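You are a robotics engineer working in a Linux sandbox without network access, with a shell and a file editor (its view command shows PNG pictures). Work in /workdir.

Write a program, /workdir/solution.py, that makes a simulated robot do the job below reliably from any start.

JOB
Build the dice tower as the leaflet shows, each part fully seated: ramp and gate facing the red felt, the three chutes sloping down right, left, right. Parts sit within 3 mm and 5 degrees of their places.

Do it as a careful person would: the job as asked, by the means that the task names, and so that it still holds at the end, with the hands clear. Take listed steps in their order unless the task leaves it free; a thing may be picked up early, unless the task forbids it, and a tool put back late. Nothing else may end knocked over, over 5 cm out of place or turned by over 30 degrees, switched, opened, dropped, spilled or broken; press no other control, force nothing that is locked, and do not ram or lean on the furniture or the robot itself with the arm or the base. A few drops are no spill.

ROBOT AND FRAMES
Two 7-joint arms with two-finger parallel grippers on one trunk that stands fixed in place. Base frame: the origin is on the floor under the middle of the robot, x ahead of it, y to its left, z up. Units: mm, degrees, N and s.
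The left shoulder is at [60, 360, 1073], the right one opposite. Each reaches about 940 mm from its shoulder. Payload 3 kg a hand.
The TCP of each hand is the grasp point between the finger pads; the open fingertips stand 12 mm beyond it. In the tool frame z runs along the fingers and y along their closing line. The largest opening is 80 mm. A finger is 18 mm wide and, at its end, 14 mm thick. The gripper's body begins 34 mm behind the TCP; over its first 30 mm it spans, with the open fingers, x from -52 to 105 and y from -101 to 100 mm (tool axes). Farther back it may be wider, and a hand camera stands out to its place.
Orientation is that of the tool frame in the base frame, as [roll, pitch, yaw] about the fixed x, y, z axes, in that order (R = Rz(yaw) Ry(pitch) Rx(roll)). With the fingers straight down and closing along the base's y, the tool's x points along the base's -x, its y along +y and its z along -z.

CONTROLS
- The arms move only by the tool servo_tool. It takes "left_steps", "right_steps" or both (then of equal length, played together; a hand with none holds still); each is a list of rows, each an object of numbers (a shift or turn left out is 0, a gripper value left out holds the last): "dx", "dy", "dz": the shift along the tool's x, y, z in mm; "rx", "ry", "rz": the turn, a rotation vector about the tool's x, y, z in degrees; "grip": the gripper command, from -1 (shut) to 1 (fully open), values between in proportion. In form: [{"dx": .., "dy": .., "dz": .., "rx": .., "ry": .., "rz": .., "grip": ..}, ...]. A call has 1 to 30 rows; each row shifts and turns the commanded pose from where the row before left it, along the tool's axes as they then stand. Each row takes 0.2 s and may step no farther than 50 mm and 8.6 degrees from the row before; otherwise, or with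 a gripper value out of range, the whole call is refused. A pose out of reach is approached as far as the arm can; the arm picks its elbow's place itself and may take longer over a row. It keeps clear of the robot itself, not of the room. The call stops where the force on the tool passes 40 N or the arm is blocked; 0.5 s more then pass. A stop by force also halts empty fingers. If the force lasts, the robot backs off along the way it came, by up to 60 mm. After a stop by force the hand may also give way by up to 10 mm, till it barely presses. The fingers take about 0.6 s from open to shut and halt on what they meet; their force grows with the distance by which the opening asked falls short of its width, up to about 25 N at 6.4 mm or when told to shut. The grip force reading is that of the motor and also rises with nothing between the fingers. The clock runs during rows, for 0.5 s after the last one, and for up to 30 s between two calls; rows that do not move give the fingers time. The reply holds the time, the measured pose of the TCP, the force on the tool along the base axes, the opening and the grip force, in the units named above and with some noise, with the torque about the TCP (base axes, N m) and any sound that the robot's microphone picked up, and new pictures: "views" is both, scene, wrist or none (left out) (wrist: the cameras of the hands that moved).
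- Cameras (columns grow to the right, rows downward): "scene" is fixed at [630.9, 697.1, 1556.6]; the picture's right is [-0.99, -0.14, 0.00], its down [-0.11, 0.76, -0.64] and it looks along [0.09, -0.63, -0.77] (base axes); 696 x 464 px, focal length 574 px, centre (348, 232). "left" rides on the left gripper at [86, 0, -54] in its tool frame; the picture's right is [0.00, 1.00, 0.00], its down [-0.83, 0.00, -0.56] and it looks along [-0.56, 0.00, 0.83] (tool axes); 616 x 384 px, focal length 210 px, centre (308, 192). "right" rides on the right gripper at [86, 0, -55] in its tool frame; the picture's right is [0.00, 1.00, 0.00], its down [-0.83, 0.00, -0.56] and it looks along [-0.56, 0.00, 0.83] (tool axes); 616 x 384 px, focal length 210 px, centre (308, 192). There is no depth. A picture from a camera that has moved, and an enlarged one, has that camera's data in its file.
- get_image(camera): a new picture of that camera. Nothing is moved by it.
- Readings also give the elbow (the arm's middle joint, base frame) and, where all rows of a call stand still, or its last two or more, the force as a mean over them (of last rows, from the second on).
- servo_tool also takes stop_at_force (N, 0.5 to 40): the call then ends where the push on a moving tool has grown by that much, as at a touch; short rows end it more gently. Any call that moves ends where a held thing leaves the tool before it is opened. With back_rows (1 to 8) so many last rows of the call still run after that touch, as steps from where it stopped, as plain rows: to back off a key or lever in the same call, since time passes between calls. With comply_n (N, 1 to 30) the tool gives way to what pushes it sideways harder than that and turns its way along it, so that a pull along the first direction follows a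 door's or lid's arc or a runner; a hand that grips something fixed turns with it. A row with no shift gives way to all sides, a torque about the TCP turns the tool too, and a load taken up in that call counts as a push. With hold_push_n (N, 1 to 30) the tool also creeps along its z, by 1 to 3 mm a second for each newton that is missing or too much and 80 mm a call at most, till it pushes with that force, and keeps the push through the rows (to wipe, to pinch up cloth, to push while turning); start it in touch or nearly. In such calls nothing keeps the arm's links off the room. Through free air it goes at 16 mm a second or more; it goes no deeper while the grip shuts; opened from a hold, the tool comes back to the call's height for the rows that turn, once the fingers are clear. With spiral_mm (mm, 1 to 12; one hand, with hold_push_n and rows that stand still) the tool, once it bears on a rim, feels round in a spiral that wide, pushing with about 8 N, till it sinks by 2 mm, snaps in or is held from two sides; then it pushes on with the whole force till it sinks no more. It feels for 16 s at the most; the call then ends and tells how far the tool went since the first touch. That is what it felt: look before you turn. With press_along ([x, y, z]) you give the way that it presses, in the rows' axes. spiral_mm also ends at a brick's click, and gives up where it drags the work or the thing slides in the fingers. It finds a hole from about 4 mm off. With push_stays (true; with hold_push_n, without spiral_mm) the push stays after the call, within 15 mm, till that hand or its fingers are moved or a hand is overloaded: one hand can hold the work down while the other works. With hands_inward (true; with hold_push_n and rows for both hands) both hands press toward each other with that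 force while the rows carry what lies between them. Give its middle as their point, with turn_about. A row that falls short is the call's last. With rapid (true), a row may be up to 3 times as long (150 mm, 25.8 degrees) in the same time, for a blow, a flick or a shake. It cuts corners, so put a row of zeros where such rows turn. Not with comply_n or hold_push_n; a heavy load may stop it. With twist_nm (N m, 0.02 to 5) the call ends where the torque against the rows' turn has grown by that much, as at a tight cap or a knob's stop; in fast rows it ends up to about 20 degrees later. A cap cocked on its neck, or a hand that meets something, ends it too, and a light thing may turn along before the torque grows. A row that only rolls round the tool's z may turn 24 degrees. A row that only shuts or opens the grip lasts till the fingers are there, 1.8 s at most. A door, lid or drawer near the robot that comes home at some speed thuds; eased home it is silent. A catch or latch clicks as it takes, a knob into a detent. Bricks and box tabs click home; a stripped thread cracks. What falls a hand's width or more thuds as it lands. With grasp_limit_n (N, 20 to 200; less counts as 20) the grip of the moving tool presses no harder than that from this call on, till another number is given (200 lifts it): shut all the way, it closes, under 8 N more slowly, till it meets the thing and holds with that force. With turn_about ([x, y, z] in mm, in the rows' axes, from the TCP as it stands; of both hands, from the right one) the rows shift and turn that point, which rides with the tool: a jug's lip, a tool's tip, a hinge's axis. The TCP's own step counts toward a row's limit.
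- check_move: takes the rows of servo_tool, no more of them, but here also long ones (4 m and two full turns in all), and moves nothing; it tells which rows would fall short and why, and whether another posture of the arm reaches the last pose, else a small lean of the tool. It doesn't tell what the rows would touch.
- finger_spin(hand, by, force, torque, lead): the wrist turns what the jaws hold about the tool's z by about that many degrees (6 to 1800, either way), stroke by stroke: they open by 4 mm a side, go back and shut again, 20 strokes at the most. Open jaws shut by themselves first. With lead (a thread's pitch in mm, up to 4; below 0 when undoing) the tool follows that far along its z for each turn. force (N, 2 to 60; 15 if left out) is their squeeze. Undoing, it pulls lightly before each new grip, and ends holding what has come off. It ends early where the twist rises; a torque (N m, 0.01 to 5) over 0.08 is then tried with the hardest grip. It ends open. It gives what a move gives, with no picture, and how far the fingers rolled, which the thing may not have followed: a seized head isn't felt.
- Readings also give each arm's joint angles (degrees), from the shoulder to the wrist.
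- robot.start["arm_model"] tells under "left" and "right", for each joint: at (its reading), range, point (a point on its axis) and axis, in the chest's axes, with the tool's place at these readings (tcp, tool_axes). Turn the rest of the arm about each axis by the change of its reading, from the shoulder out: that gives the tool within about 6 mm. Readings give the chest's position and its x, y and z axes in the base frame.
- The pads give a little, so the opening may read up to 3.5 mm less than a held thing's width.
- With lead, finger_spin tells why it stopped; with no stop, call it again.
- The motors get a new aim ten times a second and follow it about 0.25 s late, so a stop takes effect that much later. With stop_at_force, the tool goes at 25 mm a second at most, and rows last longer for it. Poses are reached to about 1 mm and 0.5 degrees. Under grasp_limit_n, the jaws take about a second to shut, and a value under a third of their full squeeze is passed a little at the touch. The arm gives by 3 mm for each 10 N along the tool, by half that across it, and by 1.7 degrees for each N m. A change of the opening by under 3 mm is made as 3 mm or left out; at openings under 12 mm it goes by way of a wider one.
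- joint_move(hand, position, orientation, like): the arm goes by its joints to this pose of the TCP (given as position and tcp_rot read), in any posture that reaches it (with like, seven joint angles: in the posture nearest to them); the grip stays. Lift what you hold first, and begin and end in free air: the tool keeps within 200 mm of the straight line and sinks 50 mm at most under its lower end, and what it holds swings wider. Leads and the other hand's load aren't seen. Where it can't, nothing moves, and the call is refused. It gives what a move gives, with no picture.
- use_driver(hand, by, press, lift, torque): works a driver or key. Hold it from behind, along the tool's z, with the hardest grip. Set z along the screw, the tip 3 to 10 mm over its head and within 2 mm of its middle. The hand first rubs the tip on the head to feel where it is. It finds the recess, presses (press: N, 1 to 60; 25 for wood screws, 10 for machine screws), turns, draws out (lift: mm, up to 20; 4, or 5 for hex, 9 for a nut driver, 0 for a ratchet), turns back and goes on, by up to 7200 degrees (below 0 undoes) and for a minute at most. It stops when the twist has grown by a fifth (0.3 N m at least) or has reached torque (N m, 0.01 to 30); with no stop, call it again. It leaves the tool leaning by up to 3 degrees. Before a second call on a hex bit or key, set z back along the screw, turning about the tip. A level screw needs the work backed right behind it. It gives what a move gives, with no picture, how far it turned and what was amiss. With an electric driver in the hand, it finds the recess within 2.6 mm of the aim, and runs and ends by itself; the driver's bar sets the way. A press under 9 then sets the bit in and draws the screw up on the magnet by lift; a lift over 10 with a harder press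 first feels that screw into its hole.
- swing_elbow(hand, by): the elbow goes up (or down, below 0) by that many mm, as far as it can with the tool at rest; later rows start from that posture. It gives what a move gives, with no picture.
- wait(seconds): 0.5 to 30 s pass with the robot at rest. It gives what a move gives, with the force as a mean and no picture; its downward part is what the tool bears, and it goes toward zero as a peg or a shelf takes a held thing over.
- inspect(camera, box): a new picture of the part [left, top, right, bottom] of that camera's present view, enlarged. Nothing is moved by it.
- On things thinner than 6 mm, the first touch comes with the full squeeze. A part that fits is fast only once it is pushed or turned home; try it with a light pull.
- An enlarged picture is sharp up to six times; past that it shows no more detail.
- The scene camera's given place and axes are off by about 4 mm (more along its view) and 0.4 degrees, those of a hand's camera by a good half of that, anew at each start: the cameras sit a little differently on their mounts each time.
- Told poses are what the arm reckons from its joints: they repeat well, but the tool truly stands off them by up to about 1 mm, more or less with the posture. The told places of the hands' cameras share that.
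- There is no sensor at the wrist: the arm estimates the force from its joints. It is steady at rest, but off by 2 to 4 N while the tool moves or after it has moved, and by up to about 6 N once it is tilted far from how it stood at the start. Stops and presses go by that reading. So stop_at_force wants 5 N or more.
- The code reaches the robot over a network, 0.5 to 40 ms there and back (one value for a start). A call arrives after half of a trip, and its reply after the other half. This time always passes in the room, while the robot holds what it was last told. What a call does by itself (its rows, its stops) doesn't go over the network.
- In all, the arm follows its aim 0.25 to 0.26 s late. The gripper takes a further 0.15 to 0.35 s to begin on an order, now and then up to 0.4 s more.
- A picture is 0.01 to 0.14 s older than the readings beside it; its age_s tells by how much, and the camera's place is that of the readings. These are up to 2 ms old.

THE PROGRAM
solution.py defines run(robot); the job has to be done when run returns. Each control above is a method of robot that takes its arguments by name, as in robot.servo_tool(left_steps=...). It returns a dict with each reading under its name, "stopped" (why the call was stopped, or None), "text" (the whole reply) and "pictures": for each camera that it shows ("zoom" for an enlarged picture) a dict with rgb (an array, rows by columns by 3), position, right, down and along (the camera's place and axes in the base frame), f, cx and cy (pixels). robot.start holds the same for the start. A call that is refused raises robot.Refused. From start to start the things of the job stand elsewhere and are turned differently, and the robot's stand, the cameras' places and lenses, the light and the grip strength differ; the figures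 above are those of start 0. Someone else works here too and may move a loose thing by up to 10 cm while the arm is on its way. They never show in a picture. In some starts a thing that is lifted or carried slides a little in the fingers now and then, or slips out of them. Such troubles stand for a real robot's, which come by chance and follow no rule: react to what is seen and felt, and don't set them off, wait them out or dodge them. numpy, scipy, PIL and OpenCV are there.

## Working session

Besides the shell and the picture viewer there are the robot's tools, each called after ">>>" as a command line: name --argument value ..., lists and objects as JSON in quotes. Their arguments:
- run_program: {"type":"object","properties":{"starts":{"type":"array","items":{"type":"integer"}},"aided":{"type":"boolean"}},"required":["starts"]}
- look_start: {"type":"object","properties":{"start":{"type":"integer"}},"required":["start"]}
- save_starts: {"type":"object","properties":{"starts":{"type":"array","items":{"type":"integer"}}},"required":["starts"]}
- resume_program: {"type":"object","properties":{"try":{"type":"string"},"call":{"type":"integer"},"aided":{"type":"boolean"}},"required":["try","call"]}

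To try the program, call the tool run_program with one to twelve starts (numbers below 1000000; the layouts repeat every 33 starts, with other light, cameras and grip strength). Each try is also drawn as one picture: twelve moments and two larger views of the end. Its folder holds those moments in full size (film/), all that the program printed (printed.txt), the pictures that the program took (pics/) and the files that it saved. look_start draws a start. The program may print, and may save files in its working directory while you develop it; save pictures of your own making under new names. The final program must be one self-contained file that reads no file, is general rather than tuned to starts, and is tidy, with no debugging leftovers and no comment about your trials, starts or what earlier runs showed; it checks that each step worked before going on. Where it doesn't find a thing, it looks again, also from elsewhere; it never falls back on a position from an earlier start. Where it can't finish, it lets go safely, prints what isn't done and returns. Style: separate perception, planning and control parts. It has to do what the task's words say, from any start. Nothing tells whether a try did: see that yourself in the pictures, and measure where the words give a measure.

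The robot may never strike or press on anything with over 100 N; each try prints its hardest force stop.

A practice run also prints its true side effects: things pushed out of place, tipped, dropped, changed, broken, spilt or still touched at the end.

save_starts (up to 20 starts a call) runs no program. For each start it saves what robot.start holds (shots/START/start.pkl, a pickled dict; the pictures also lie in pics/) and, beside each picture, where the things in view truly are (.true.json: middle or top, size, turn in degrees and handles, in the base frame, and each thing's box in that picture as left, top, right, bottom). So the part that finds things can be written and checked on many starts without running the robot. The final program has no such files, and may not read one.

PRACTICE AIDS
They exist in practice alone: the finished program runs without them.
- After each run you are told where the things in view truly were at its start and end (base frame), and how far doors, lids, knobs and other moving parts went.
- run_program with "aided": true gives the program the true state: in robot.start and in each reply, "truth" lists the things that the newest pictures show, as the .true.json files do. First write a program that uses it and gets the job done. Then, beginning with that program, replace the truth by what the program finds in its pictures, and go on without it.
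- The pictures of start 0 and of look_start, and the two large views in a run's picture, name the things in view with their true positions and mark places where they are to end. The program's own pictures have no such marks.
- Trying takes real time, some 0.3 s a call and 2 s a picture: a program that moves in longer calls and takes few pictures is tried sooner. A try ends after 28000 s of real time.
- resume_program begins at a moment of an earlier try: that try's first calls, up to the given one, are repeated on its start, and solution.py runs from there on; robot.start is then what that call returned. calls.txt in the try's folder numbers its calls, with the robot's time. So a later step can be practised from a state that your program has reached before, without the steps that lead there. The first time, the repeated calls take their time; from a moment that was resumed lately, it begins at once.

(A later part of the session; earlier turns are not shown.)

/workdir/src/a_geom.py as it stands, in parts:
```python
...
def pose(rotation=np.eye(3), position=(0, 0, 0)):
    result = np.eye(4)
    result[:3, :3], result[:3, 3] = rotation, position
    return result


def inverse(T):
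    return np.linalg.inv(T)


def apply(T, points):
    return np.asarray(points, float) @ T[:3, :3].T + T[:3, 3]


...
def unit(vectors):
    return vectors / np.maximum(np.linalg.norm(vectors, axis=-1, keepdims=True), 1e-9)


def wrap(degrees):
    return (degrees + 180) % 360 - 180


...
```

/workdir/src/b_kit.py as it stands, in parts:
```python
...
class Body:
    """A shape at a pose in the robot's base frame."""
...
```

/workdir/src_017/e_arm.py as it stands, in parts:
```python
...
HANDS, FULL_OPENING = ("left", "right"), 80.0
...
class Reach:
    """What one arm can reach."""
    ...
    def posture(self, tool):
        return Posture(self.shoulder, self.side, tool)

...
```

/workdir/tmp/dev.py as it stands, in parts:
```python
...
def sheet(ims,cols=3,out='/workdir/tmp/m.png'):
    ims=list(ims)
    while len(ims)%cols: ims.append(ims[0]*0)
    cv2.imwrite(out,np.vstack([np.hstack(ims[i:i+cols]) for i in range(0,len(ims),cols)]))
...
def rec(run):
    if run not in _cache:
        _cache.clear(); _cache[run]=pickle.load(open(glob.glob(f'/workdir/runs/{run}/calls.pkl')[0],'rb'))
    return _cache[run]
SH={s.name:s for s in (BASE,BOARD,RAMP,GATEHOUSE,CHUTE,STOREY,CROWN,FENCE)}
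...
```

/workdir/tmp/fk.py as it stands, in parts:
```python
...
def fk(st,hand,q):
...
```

View /workdir/tmp/m.png

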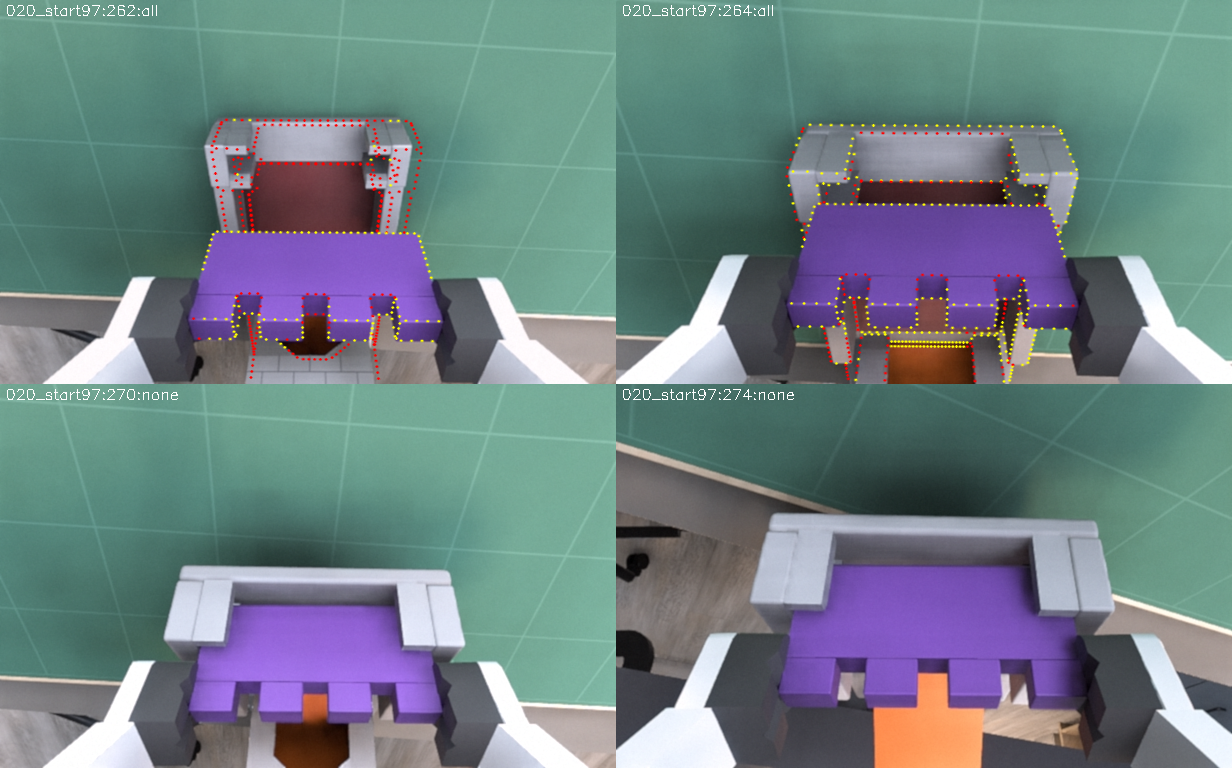

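```bash
cd /workdir/tmp; cat > wr.py <<'E'
from fk import *
import os
def spheres(st,hand,q):
    pts,axes,tcp=fk(st,hand,q)
    w=pts[5]; up=axes[4]*np.sign(axes[4]@(pts[3]-w)); a6=axes[5]
    side=1 if hand=='left' else -1
    kn=pts[6]+axes[6]*((w-pts[6])@axes[6])
    out=unit(kn-w); f=unit(tcp-kn)
    inward=np.cross(f,out)*side
    cs=[w+s*inward+t*up for s in (-5,20,40,60,80) for t in (0,30,60,90,120)]+[kn,(kn+w)/2]+[w+t*up for t in (160,200,240,280)]
    return np.array(cs),inward,w,out
rows=[]
for run in sorted(glob.glob('/workdir/runs/01[5-8]_*')+glob.glob('/workdir/runs/020_*')):
    run=os.path.basename(run)
    if not os.path.exists(f'/workdir/runs/{run}/calls.pkl'): continue
    st,calls,snaps=rec(run); worst=(999,); errs=[]; world=None
    reach={h:Reach(st,h) for h in HANDS}
    for i,(name,k,r) in enumerate(calls):
        if i in snaps and snaps[i]['base'] is not None:
            s=snaps[i]; tower=[Body(SH[x[0]],x[1]) for x in s['built'] if x[0]!='fence'][-1:]
            world=tower
        if name!='servo_tool' or not world: continue
        hand='left' if 'left_steps' in k else 'right'
        cs,inward,w,out=spheres(st,hand,r[hand+'_joint angles'])
        T=pose(Rotation.from_euler('xyz',r[hand+'_tcp_rot'],degrees=True).as_matrix(),r[hand+'_position'])
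        P=reach[hand].posture(T)
        if T[2,3]<830: errs.append((float(wrap(r[hand+'_joint angles'][6]-P.roll)),np.linalg.norm(P.wrist-w)))
        b=world[0]; loc=apply(inverse(b.pose),cs); half=b.shape.size/2
        d=np.linalg.norm(np.maximum(np.abs(loc-b.shape.middle)-half,0),axis=1)-51
        if d.min()<worst[0]: worst=(round(d.min(),1),i,hand,int(d.argmin()),b.shape.name,round(errs[-1][0]) if errs else None, inward.round(1))
    errs=np.array(errs); rows.append(errs)
    print(run,worst,'rollerr',np.percentile(errs[:,0],[0,50,100]).round(),'wrist',errs[:,1].max().round())
e=np.vstack(rows); print(np.percentile(e[:,0],[1,5,25,50,75,95,99]).round(), np.percentile(e[:,1],[50,75,95,99]).round())
E
python wr.py 2>&1 | cut -c1-170; grep -h "rubs" ../runs/01[5-8]*/log.txt | head
```

```text
015_start35 (np.float64(48.9), 280, 'left', 25, 'crown', -56, array([-0.2, -1. ,  0. ])) rollerr [-56. -40. -31.] wrist 22.0
015_start37 (np.float64(55.0), 222, 'right', 25, 'crown', -42, array([-0.6,  0.8, -0. ])) rollerr [-52. -42. -35.] wrist 14.0
015_start38 (np.float64(39.0), 228, 'left', 25, 'crown', -42, array([-0.5, -0.9,  0. ])) rollerr [-44. -37. -28.] wrist 26.0
015_start39 (np.float64(58.9), 223, 'right', 25, 'crown', -33, array([-0.8,  0.6, -0. ])) rollerr [-44. -34. -21.] wrist 36.0
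015_start40 (np.float64(30.1), 265, 'left', 25, 'crown', -49, array([-0.3, -0.9,  0. ])) rollerr [-54. -47. -28.] wrist 27.0
015_start41 (np.float64(47.5), 194, 'left', 26, 'chute', -47, array([-0.5, -0.9,  0. ])) rollerr [-59. -47. -29.] wrist 26.0
015_start42 (np.float64(43.0), 218, 'left', 25, 'chute', -48, array([-0.5, -0.9, -0. ])) rollerr [-48. -36. -14.] wrist 47.0
015_start43 (np.float64(26.7), 367, 'left', 25, 'crown', -44, array([-0.4, -0.9,  0.1])) rollerr [-62. -44. -29.] wrist 26.0
016_start45 (np.float64(27.8), 262, 'left', 25, 'crown', -49, array([-0.3, -0.9,  0. ])) rollerr [-54. -40. -32.] wrist 20.0
016_start46 (np.float64(43.3), 234, 'left', 25, 'crown', -46, array([-0.4, -0.9,  0. ])) rollerr [-52. -38. -26.] wrist 29.0
016_start47 (np.float64(47.5), 263, 'left', 25, 'crown', -33, array([-0.6, -0.8,  0. ])) rollerr [-52. -37. -29.] wrist 25.0
016_start48 (np.float64(30.5), 272, 'left', 25, 'crown', -43, array([-0.4, -0.9,  0.1])) rollerr [-52. -39. -29.] wrist 24.0
016_start49 (np.float64(53.0), 319, 'left', 25, 'crown', -48, array([-0.4, -0.9,  0. ])) rollerr [-51. -45. -30.] wrist 23.0
016_start50 (np.float64(58.3), 231, 'right', 25, 'crown', -45, array([-0.6,  0.8, -0. ])) rollerr [-66. -52. -26.] wrist 31.0
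016_start51 (np.float64(47.9), 224, 'left', 25, 'crown', -49, array([-0.4, -0.9,  0. ])) rollerr [-58. -47. -36.] wrist 20.0
016_start52 (np.float64(20.8), 235, 'right', 25, 'storey', -40, array([-0.6,  0.7, -0.2])) rollerr [-61. -41. -32.] wrist 25.0
016_start53 (np.float64(57.0), 364, 'right', 25, 'crown', -47, array([-0.6,  0.8, -0. ])) rollerr [-52. -43. -35.] wrist 15.0
016_start54 (np.float64(138.9), 108, 'left', 25, 'chute', -46, array([-0.4, -0.9,  0.1])) rollerr [-47. -39. -27.] wrist 27.0
017_start54 (np.float64(43.7), 286, 'left', 25, 'crown', -49, array([-0.3, -0.9,  0. ])) rollerr [-57. -42. -14.] wrist 47.0
017_start55 (np.float64(25.1), 363, 'left', 25, 'crown', -49, array([-0.3, -1. ,  0. ])) rollerr [-57. -49. -26.] wrist 29.0
017_start57 (np.float64(53.3), 268, 'left', 25, 'crown', -47, array([-0.4, -0.9, -0. ])) rollerr [-55. -43. -40.] wrist 16.0
017_start59 (np.float64(48.0), 304, 'left', 26, 'chute', -47, array([-0.4, -0.9,  0. ])) rollerr [-60. -41. -27.] wrist 28.0
017_start60 (np.float64(27.6), 254, 'left', 25, 'crown', -45, array([-0.4, -0.9,  0. ])) rollerr [-51. -39. -30.] wrist 22.0
017_start61 (np.float64(31.8), 220, 'left', 25, 'crown', -53, array([-0.2, -1. ,  0. ])) rollerr [-59. -39. -33.] wrist 21.0
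017_start62 (np.float64(72.1), 333, 'left', 25, 'crown', -54, array([-0.4, -0.9, -0. ])) rollerr [-66. -46. -31.] wrist 32.0
017_start63 (np.float64(74.0), 246, 'right', 25, 'crown', -50, array([-0.6,  0.8, -0.1])) rollerr [-60. -46. -23.] wrist 34.0
017_start65 (np.float64(27.5), 560, 'left', 25, 'crown', -35, array([-0.5, -0.8,  0.1])) rollerr [-50. -38. -35.] wrist 15.0
018_start38 (np.float64(57.3), 356, 'left', 25, 'crown', -57, array([-0.3, -1. , -0. ])) rollerr [-59. -44. -27.] wrist 27.0
018_start39 (np.float64(31.3), 250, 'left', 25, 'chute', -40, array([ 0.1, -0.7,  0.7])) rollerr [-57. -39. -19.] wrist 40.0
018_start41 (np.float64(48.4), 315, 'left', 25, 'chute', -52, array([-0.4, -0.9,  0. ])) rollerr [-60. -47. -28.] wrist 26.0
018_start45 (np.float64(49.9), 291, 'right', 25, 'crown', -48, array([-0.7,  0.7, -0.3])) rollerr [-51. -43. -32.] wrist 21.0
018_start46 (np.float64(87.0), 195, 'right', 25, 'chute', -27, array([-0.3,  0.9,  0.3])) rollerr [-50. -41. -27.] wrist 28.0
018_start51 (np.float64(46.5), 266, 'left', 25, 'crown', -43, array([-0.4, -0.9,  0. ])) rollerr [-55. -40. -26.] wrist 30.0
018_start62 (np.float64(73.1), 241, 'left', 25, 'crown', -61, array([-0.3, -1. , -0. ])) rollerr [-67. -50. -31.] wrist 33.0
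018_start65 (np.float64(29.6), 230, 'left', 25, 'crown', -36, array([-0.5, -0.9,  0.1])) rollerr [-50. -40. -34.] wrist 17.0
020_start90 (np.float64(55.3), 281, 'left', 25, 'crown', -46, array([-0.4, -0.9,  0. ])) rollerr [-53. -42. -38.] wrist 12.0
020_start97 (np.float64(-1.5), 266, 'left', 20, 'crown', -38, array([-0.5, -0.8,  0. ])) rollerr [-54. -39. -35.] wrist 16.0
[-63. -57. -48. -42. -36. -29. -22.] [10. 16. 26. 35.]
  rubs [0.49 0.41 2.07]
  rubs [0.37 1.22 3.95]
```

```bash
cd /workdir; awk '$2>325 && $2<480' runs/019_start90/calls.txt | grep -v check_move | tr '\n' ';' | cut -c1-2500; ls runs/019_start90/pics/*.png | xargs -n1 basename | tr '\n' ' ' | cut -c1-2500
```

```text
231 327.7 s swing_elbow;233 333.5 s servo_tool;237 337.8 s servo_tool;238 339.0 s servo_tool;239 339.0 s get_image;241 341.0 s servo_tool;242 342.1 s servo_tool;244 345.9 s servo_tool;245 345.9 s get_image;247 349.5 s servo_tool;248 349.5 s get_image;250 352.7 s servo_tool;251 352.7 s get_image;253 358.3 s servo_tool;254 358.3 s get_image;256 362.1 s servo_tool;258 363.2 s servo_tool;260 366.8 s servo_tool;261 366.8 s get_image;263 370.4 s servo_tool;264 370.4 s get_image;266 373.8 s servo_tool;267 373.8 s get_image;268 389.8 s swing_elbow;270 395.6 s servo_tool;271 397.0 s swing_elbow;275 401.3 s servo_tool;276 402.6 s servo_tool;277 402.6 s get_image;279 404.6 s servo_tool;280 405.6 s servo_tool;282 408.9 s servo_tool;283 408.9 s get_image;285 412.5 s servo_tool;286 412.5 s get_image;288 415.7 s servo_tool;289 415.7 s get_image;291 421.3 s servo_tool;292 421.3 s get_image;294 425.1 s servo_tool;296 426.2 s servo_tool;298 429.8 s servo_tool;299 429.9 s get_image;301 433.4 s servo_tool;302 433.4 s get_image;304 436.8 s servo_tool;305 436.8 s get_image;307 457.2 s servo_tool;311 461.5 s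 servo_tool;312 462.8 s servo_tool;313 462.8 s get_image;315 464.8 s servo_tool;316 465.9 s servo_tool;318 469.7 s servo_tool;319 469.7 s get_image;321 473.3 s servo_tool;322 473.3 s get_image;324 476.5 s servo_tool;325 476.5 s get_image;
000_left.png 000_right.png 000_scene.png 001_left.png 002_right.png 003_scene.png 011_left.png 012_zoom.png 016_left.png 017_zoom.png 020_left.png 021_zoom.png 025_left.png 026_zoom.png 034_right.png 035_zoom.png 039_right.png 040_zoom.png 043_right.png 044_zoom.png 051_right.png 052_zoom.png 055_right.png 056_zoom.png 060_right.png 061_zoom.png 064_right.png 065_zoom.png 069_right.png 070_zoom.png 073_right.png 074_zoom.png 082_left.png 083_zoom.png 087_left.png 088_zoom.png 091_left.png 092_zoom.png 096_left.png 097_zoom.png 100_left.png 101_zoom.png 105_left.png 106_zoom.png 109_left.png 110_zoom.png 117_left.png 118_zoom.png 123_zoom.png 128_zoom.png 130_zoom.png 139_zoom.png 141_zoom.png 148_zoom.png 150_zoom.png 157_zoom.png 159_zoom.png 165_zoom.png 170_left.png 171_zoom.png 176_zoom.png 179_zoom.png 182_zoom.png 188_zoom.png 191_zoom.png 195_zoom.png 204_right.png 205_zoom.png 210_zoom.png 213_zoom.png 215_zoom.png 220_zoom.png 229_left.png 235_left.png 238_left.png 241_left.png 245_left.png 253_right.png 256_right.png 260_right.png 270_left.png 276_left.png 279_left.png 283_left.png 286_left.png 293_right.png 296_right.png 300_right.png 311_left.png 317_left.png 320_left.png 323_left.png 327_left.png 334_right.png 337_right.png 340_right.png 349_left.png 355_left.png 358_left.png 362_left.png 365_left.png 372_right.png 375_right.png 378_right.png 388_left.png 394_left.png 397_left.png 400_left.png 404_left.png 411_right.png 414_right.png 417_right.png 427_left.png 433_left.png 436_left.png 439_left.png 442_left.png 451_right.png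 454_right.png 457_right.png 467_left.png 473_left.png 476_left.png 479_left.png 482_left.png 489_right.png 493_right.png 496_right.png 505_left.png 512_left.png 515_left.png 518_left.png 521_left.png 528_right.png 531_right.png 534_right.png 544_left.png 550_left.png 553_left.png 556_left.png 559_left.png 566_right.png 570_right.png 573_right.png 582_left.png 583_zoom.png 587_zoom.png 592_zoom.png 594_zoom.png 598_zoom.png 603_left.png 604_zoom.png 608_zoom.png 611_zoom.png 613_zoom.png 617_zoom.png 623_left.png 624_zoom.png 628_zoom.png 631_zoom.png 633_zoom.png 637_zoom.png 643_left.png 644_zoom.png 648_zoom.png 653_zoom.png 655_zoom.png 659_zoom.png 667_right.png 668_zoom.png 672_zoom.png 675_zoom.png 677_zoom.png 681_zoom.png 689_right.png 690_zoom.png 694_zoom.png 699_zoom.png 701_zoom.png 705_zoom.png 713_left.png 714_zoom.png 719_zoom.png 722_zoom.png 724_zoom.png 728_zoom.png 734_left.png 737_left.png 740_left.png 
```

```bash
cd /workdir/tmp; python - <<'E'
from dev import *
ims=[cv2.imread(f'/workdir/runs/019_start90/pics/{n}.png') for n in ('229_left','270_left','311_left','582_left')]
sheet(ims,2)
E
```

```text
(no output)
```

View /workdir/tmp/m.png

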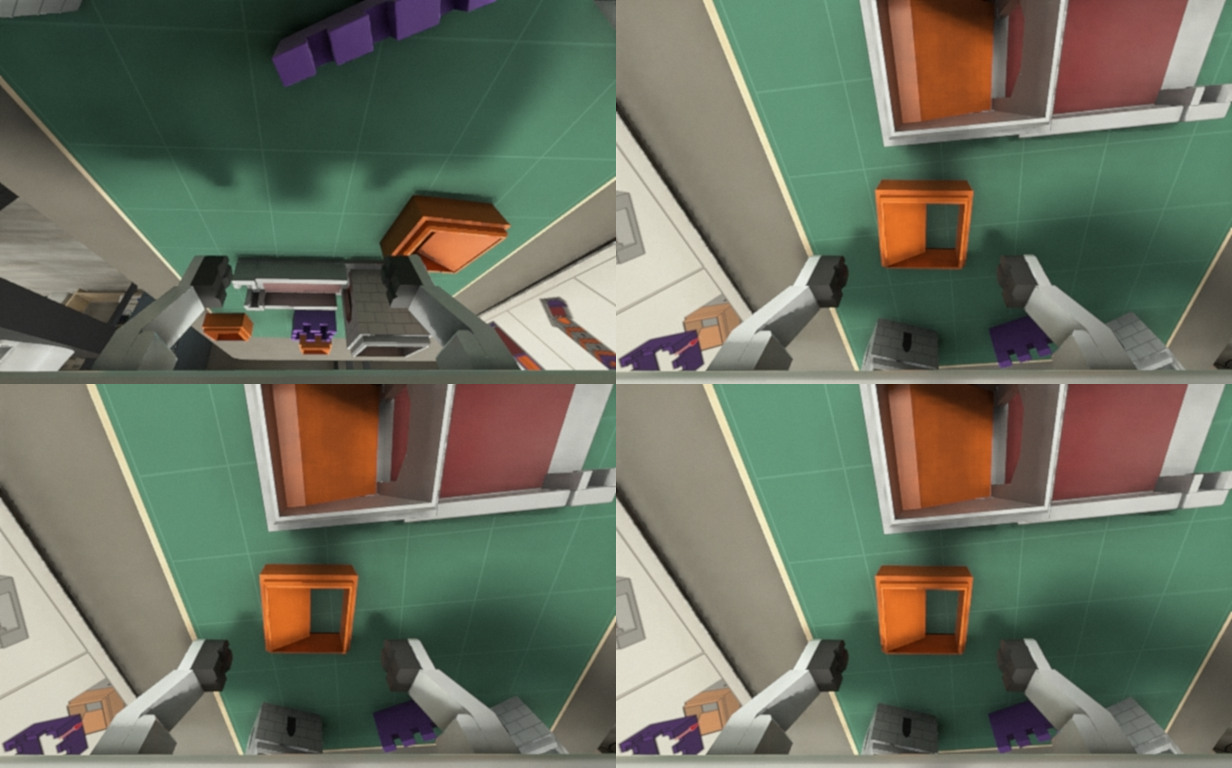

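```bash
cd /workdir; grep -n "^ base\|calibrated\|TROUBLE" runs/020_start90/log.txt | cut -c1-220; grep -h -m1 "^ base" runs/01[5-8]*/log.txt runs/020*/log.txt | tr '\n' ' '; sed -n 140,290p src/c_see.py
```

```text
29: base [0.2 0.34]
30:TROUBLE the base is not in sight
73: base [0.21 0.37]
74:calibrated [739.7 81.3 759.6 y-90.6 l0.0] [742.0 80.9 748.1 y89.4 l0.0] [1072.8 94.9 879.3 y0.0 l36.0] [0.19 -1.73 -0.97] [-2.97 -0.09 -7.21]
341: base [0.63 0.18 0.63]
 base [0.32 0.62]  base [0.29 0.57]  base [0.29 0.57]  base [0.25 0.49]  base [0.25 0.48]  base [0.26 0.49]  base [0.2 0.39]  base [0.22 0.41]  base [0.27 0.49]  base [0.32 0.62]  base [0.36 0.7]  base [0.23 0.41]  base [0.25 0.42]  base [0.31 0.6]  base [0.29 0.58]  base [0.25 0.42]  base [0.22 0.43]  base [0.25 0.47]  base [0.25 0.46]  base [0.29 0.57]  base [0.29 0.58]  base [0.29 0.55]  base [0.29 0.54]  base [0.26 0.52]  base [0.35 0.61]  base [0.23 0.43]  base [0.28 0.47]  base [0.3 0.6]  base [0.25 0.49]  base [0.26 0.49]  base [0.28 0.51]  base [0.31 0.61]  base [0.3 0.6]  base [0.35 0.61]  base [0.28 0.46]  base [0.2 0.34]  base [0.44 0.23] 
    def _keep_visible(self, body, points, tangents):
        """Looks just past each point on both sides: an edge shows where the two looks differ."""
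        origin = self.picture.origin
        across = unit(np.cross(tangents, points - origin))
        hits = [body.cast(origin, unit(points + side * 0.15 * across - origin)) for side in (-1, 1)]
        depth = np.minimum([hit[0] for hit in hits], 1e5)
        normals = np.array([hit[1] for hit in hits])
        paint = np.where(depth < 1e5, np.array(body.shape.paint)[[hit[2] for hit in hits]], "")
        bent = (normals[0] * normals[1]).sum(1) < 0.97
        keep = depth.min(0) > np.linalg.norm(points - origin, axis=1) - 1.0
        keep &= (paint[0] != paint[1]) | ((paint[0] != "") & (bent | (np.abs(depth[0] - depth[1]) > 2)))
        self.points, self.across, self.tangents = points[keep], across[keep], tangents[keep]
        self.paint = paint[:, keep]
        lighter = np.diff(normals[:, keep, 2], axis=0)[0]
        same = self.paint[0] == self.paint[1]
        self.lighter = np.where(same & (np.abs(lighter) > 0.5), np.sign(lighter), 0)
        self.upward = normals[:, keep, 2] > 0.5
        length = np.linalg.norm(np.cross(self.tangents, unit(self.points - origin)), axis=1)
        self.weights = length * np.where(same & (self.lighter == 0), 0.35, 1.0)

    def _find_edges(self, shape, reach):
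        picture = self.picture
        pixels = picture.project(self.points)
        along = picture.project(self.points + self.tangents) - pixels
        normal = unit(along)[:, ::-1] * [1, -1]
        scale = ((picture.project(self.points + self.across) - pixels) * normal).sum(1)
        normal *= np.sign(scale)[:, None]
        self.pixel = 1 / np.abs(scale)
        half = int(reach / np.median(self.pixel)) + 5
        steps = np.arange(-half, half + 1.0)
        line = pixels[:, None] + normal[:, None] * steps[:, None]
        tone = np.mean([sample(picture.tone, line + slide * along[:, None]) for slide in (-0.8, -0.4, 0, 0.4, 0.8)], 0)
        change = tone[:, 2:] - tone[:, :-2]
        contrast = np.linalg.norm(change, axis=2)
        strength = contrast ** 2 / (contrast ** 2 + 0.07 ** 2)
        strength *= np.where(change.sum(2) * self.lighter[:, None] < 0, 0.25, 1)
        pale = np.pad(sample(picture.colour("pale"), line), ((0, 0), (1, 1)), mode="edge")
        for colour in set(shape.paint):
            suits = np.pad(sample(picture.colour(colour), line), ((0, 0), (1, 1)), mode="edge")
            for side, beside in ((0, np.s_[:, :-4]), (1, np.s_[:, 4:])):
                own = (self.paint[side] == colour)[:, None]
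                foreign = (self.paint[1 - side] == colour)[:, None] & ~own
                shining = np.maximum(suits[beside], 0.8 * pale[beside] * self.upward[side][:, None])
                strength *= np.where(own, 0.15 + 0.85 * shining, np.where(foreign, 1 - 0.4 * suits[beside], 1))
        before, here, after = contrast[:, :-2], contrast[:, 1:-1], contrast[:, 2:]
        offsets = steps[2:-2] + 0.5 * (before - after) / np.minimum(before - 2 * here + after, -1e-6)
        strength = strength[:, 1:-1] * ((here > before) & (here >= after))
        nearness = 1 - 0.5 * np.abs(steps[2:-2]) / half
        best = np.argsort(-strength * nearness, axis=1)[:, :self.CANDIDATES]
        self.offsets = np.take_along_axis(offsets, best, 1).clip(-half, half) * self.pixel[:, None]
        self.strengths = np.take_along_axis(strength, best, 1)

    def slopes(self, pivot):
        """How each point's offset grows with a twist of the body about the pivot."""
        return np.c_[self.across, np.cross(self.points - pivot, self.across)]


def match_edges(bodies, pictures, others, reach):
    others = besides(others, *bodies) + list(bodies)
    matches = [EdgeMatch(body, picture, others, reach) for picture in pictures for body in bodies]
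    return [match for match in matches if len(match.points)]


def stacked(matches, name):
    return np.concatenate([getattr(match, name) for match in matches])


def agreement(residuals, strengths, widths):
    return strengths * np.exp(-0.5 * (residuals / widths[:, None]) ** 2)


def solve_offsets(matches, slopes, prior, pull, spread, tries):
    """The change of parameters that lays the most edge points on picture edges.

    Robust least squares with a shrinking catch width, from several first guesses at once.
    prior is the information matrix of the parameters and pull their expected change.
    """
    every = slice(None, None, len(slopes) // 900 + 1 if tries > 1 else 1)
    offsets, strengths, weights, pixel = (stacked(matches, name)[every].astype(np.float32)
                                          for name in ("offsets", "strengths", "weights", "pixel"))
    slopes = slopes[every]
    finest = np.maximum(0.8 * pixel, 0.2)
    worth = 0.1 * weights
    scatter = np.linalg.inv(slopes.T @ slopes / len(slopes) / spread ** 2 * 3 + prior)
    guesses = np.random.default_rng(0).standard_normal((tries, len(pull))) @ np.linalg.cholesky(scatter).T
    guesses[0] = 0
    products = (slopes[:, :, None] * slopes[:, None, :]).reshape(len(slopes), -1)
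    for width in np.geomspace(0.6 * spread, 0.2 * spread, 9):
        widths = np.maximum(finest, width)
        residuals = offsets - (guesses @ slopes.T).astype(np.float32)[..., None]
        likeness = agreement(residuals, strengths, widths)
        best = likeness.argmax(2)[..., None]
        trust = np.take_along_axis(likeness, best, 2)[..., 0] * worth / widths ** 2
        errors = np.take_along_axis(residuals, best, 2)[..., 0]
        normal = (trust @ products).reshape(tries, len(pull), -1) + prior
        guesses += np.linalg.solve(normal, ((trust * errors) @ slopes + (pull - guesses) @ prior)[..., None])[..., 0]
    likeness = agreement(offsets - (guesses @ slopes.T)[..., None], strengths, widths).max(2)
    merit = likeness @ worth - 0.5 * np.einsum("ki,ij,kj->k", guesses - pull, prior, guesses - pull)
    return guesses[merit.argmax()]


def doubt(shifts, turns, axes=np.eye(3)):
    """Information matrix of a pose known to within these mm and degrees along the given axes."""
    both = np.kron(np.eye(2), axes)
    return both @ np.diag(1 / np.r_[np.broadcast_to(shifts, 3), np.radians(np.broadcast_to(turns, 3))] ** 2) @ both.T


MOUNT_DOUBT = doubt((2.5, 2.5, 5), 0.4)


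def move_together(bodies, where):
    """Moves the bodies as one, so that the first comes to that pose."""
    change = where @ inverse(bodies[0].pose)
    for body in bodies:
        body.pose = change @ body.pose


def fit(bodies, pictures, others=(), prior=doubt(8, 10), spreads=(4, 1.5, 0.6), cameras=()):
    """Moves the bodies as one till their edges lie on those in the pictures.

    The mounts of the given cameras are corrected along with them. Returns how well they match.
    """
    expected = bodies[0].pose
    priors = block_diag(prior, *[MOUNT_DOUBT] * len(cameras))
    for spread in spreads:
        matches = match_edges(bodies, pictures, others, 2 * spread)
        if not matches:
            return 0.0
        slopes = np.vstack([np.hstack([match.slopes(bodies[0].pose[:3, 3])] + [
            -match.slopes(match.picture.origin) @ np.kron(np.eye(2), match.picture.told[:3, :3])
            * (match.picture.camera is camera) for camera in cameras]) for match in matches])
        pull = np.concatenate([twist_between(bodies[0].pose, expected)]
                              + [twist_between(camera.mount, np.eye(4)) for camera in cameras])
        change = solve_offsets(matches, slopes, priors, pull, spread, 24 if spread > 1 else 1).reshape(-1, 6)
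        move_together(bodies, nudged(bodies[0].pose, change[0]))
        for camera, twist in zip(cameras, change[1:]):
            camera.mount = nudged(camera.mount, twist)
    return match_score(bodies, pictures, others)[0]


def match_score(bodies, pictures, others=(), slack=0.35):
    """The share of the bodies' visible edges that the pictures bear out, and how many those are."""
    matches = match_edges(bodies, pictures, others, 2 * slack)
    if not matches:
        return 0.0, 0.0
    widths, weights = np.maximum(0.8 * stacked(matches, "pixel"), slack), stacked(matches, "weights")
    likeness = agreement(stacked(matches, "offsets"), stacked(matches, "strengths"), widths).max(1)
    return float(likeness @ weights / weights.sum()), float(weights.sum())
```

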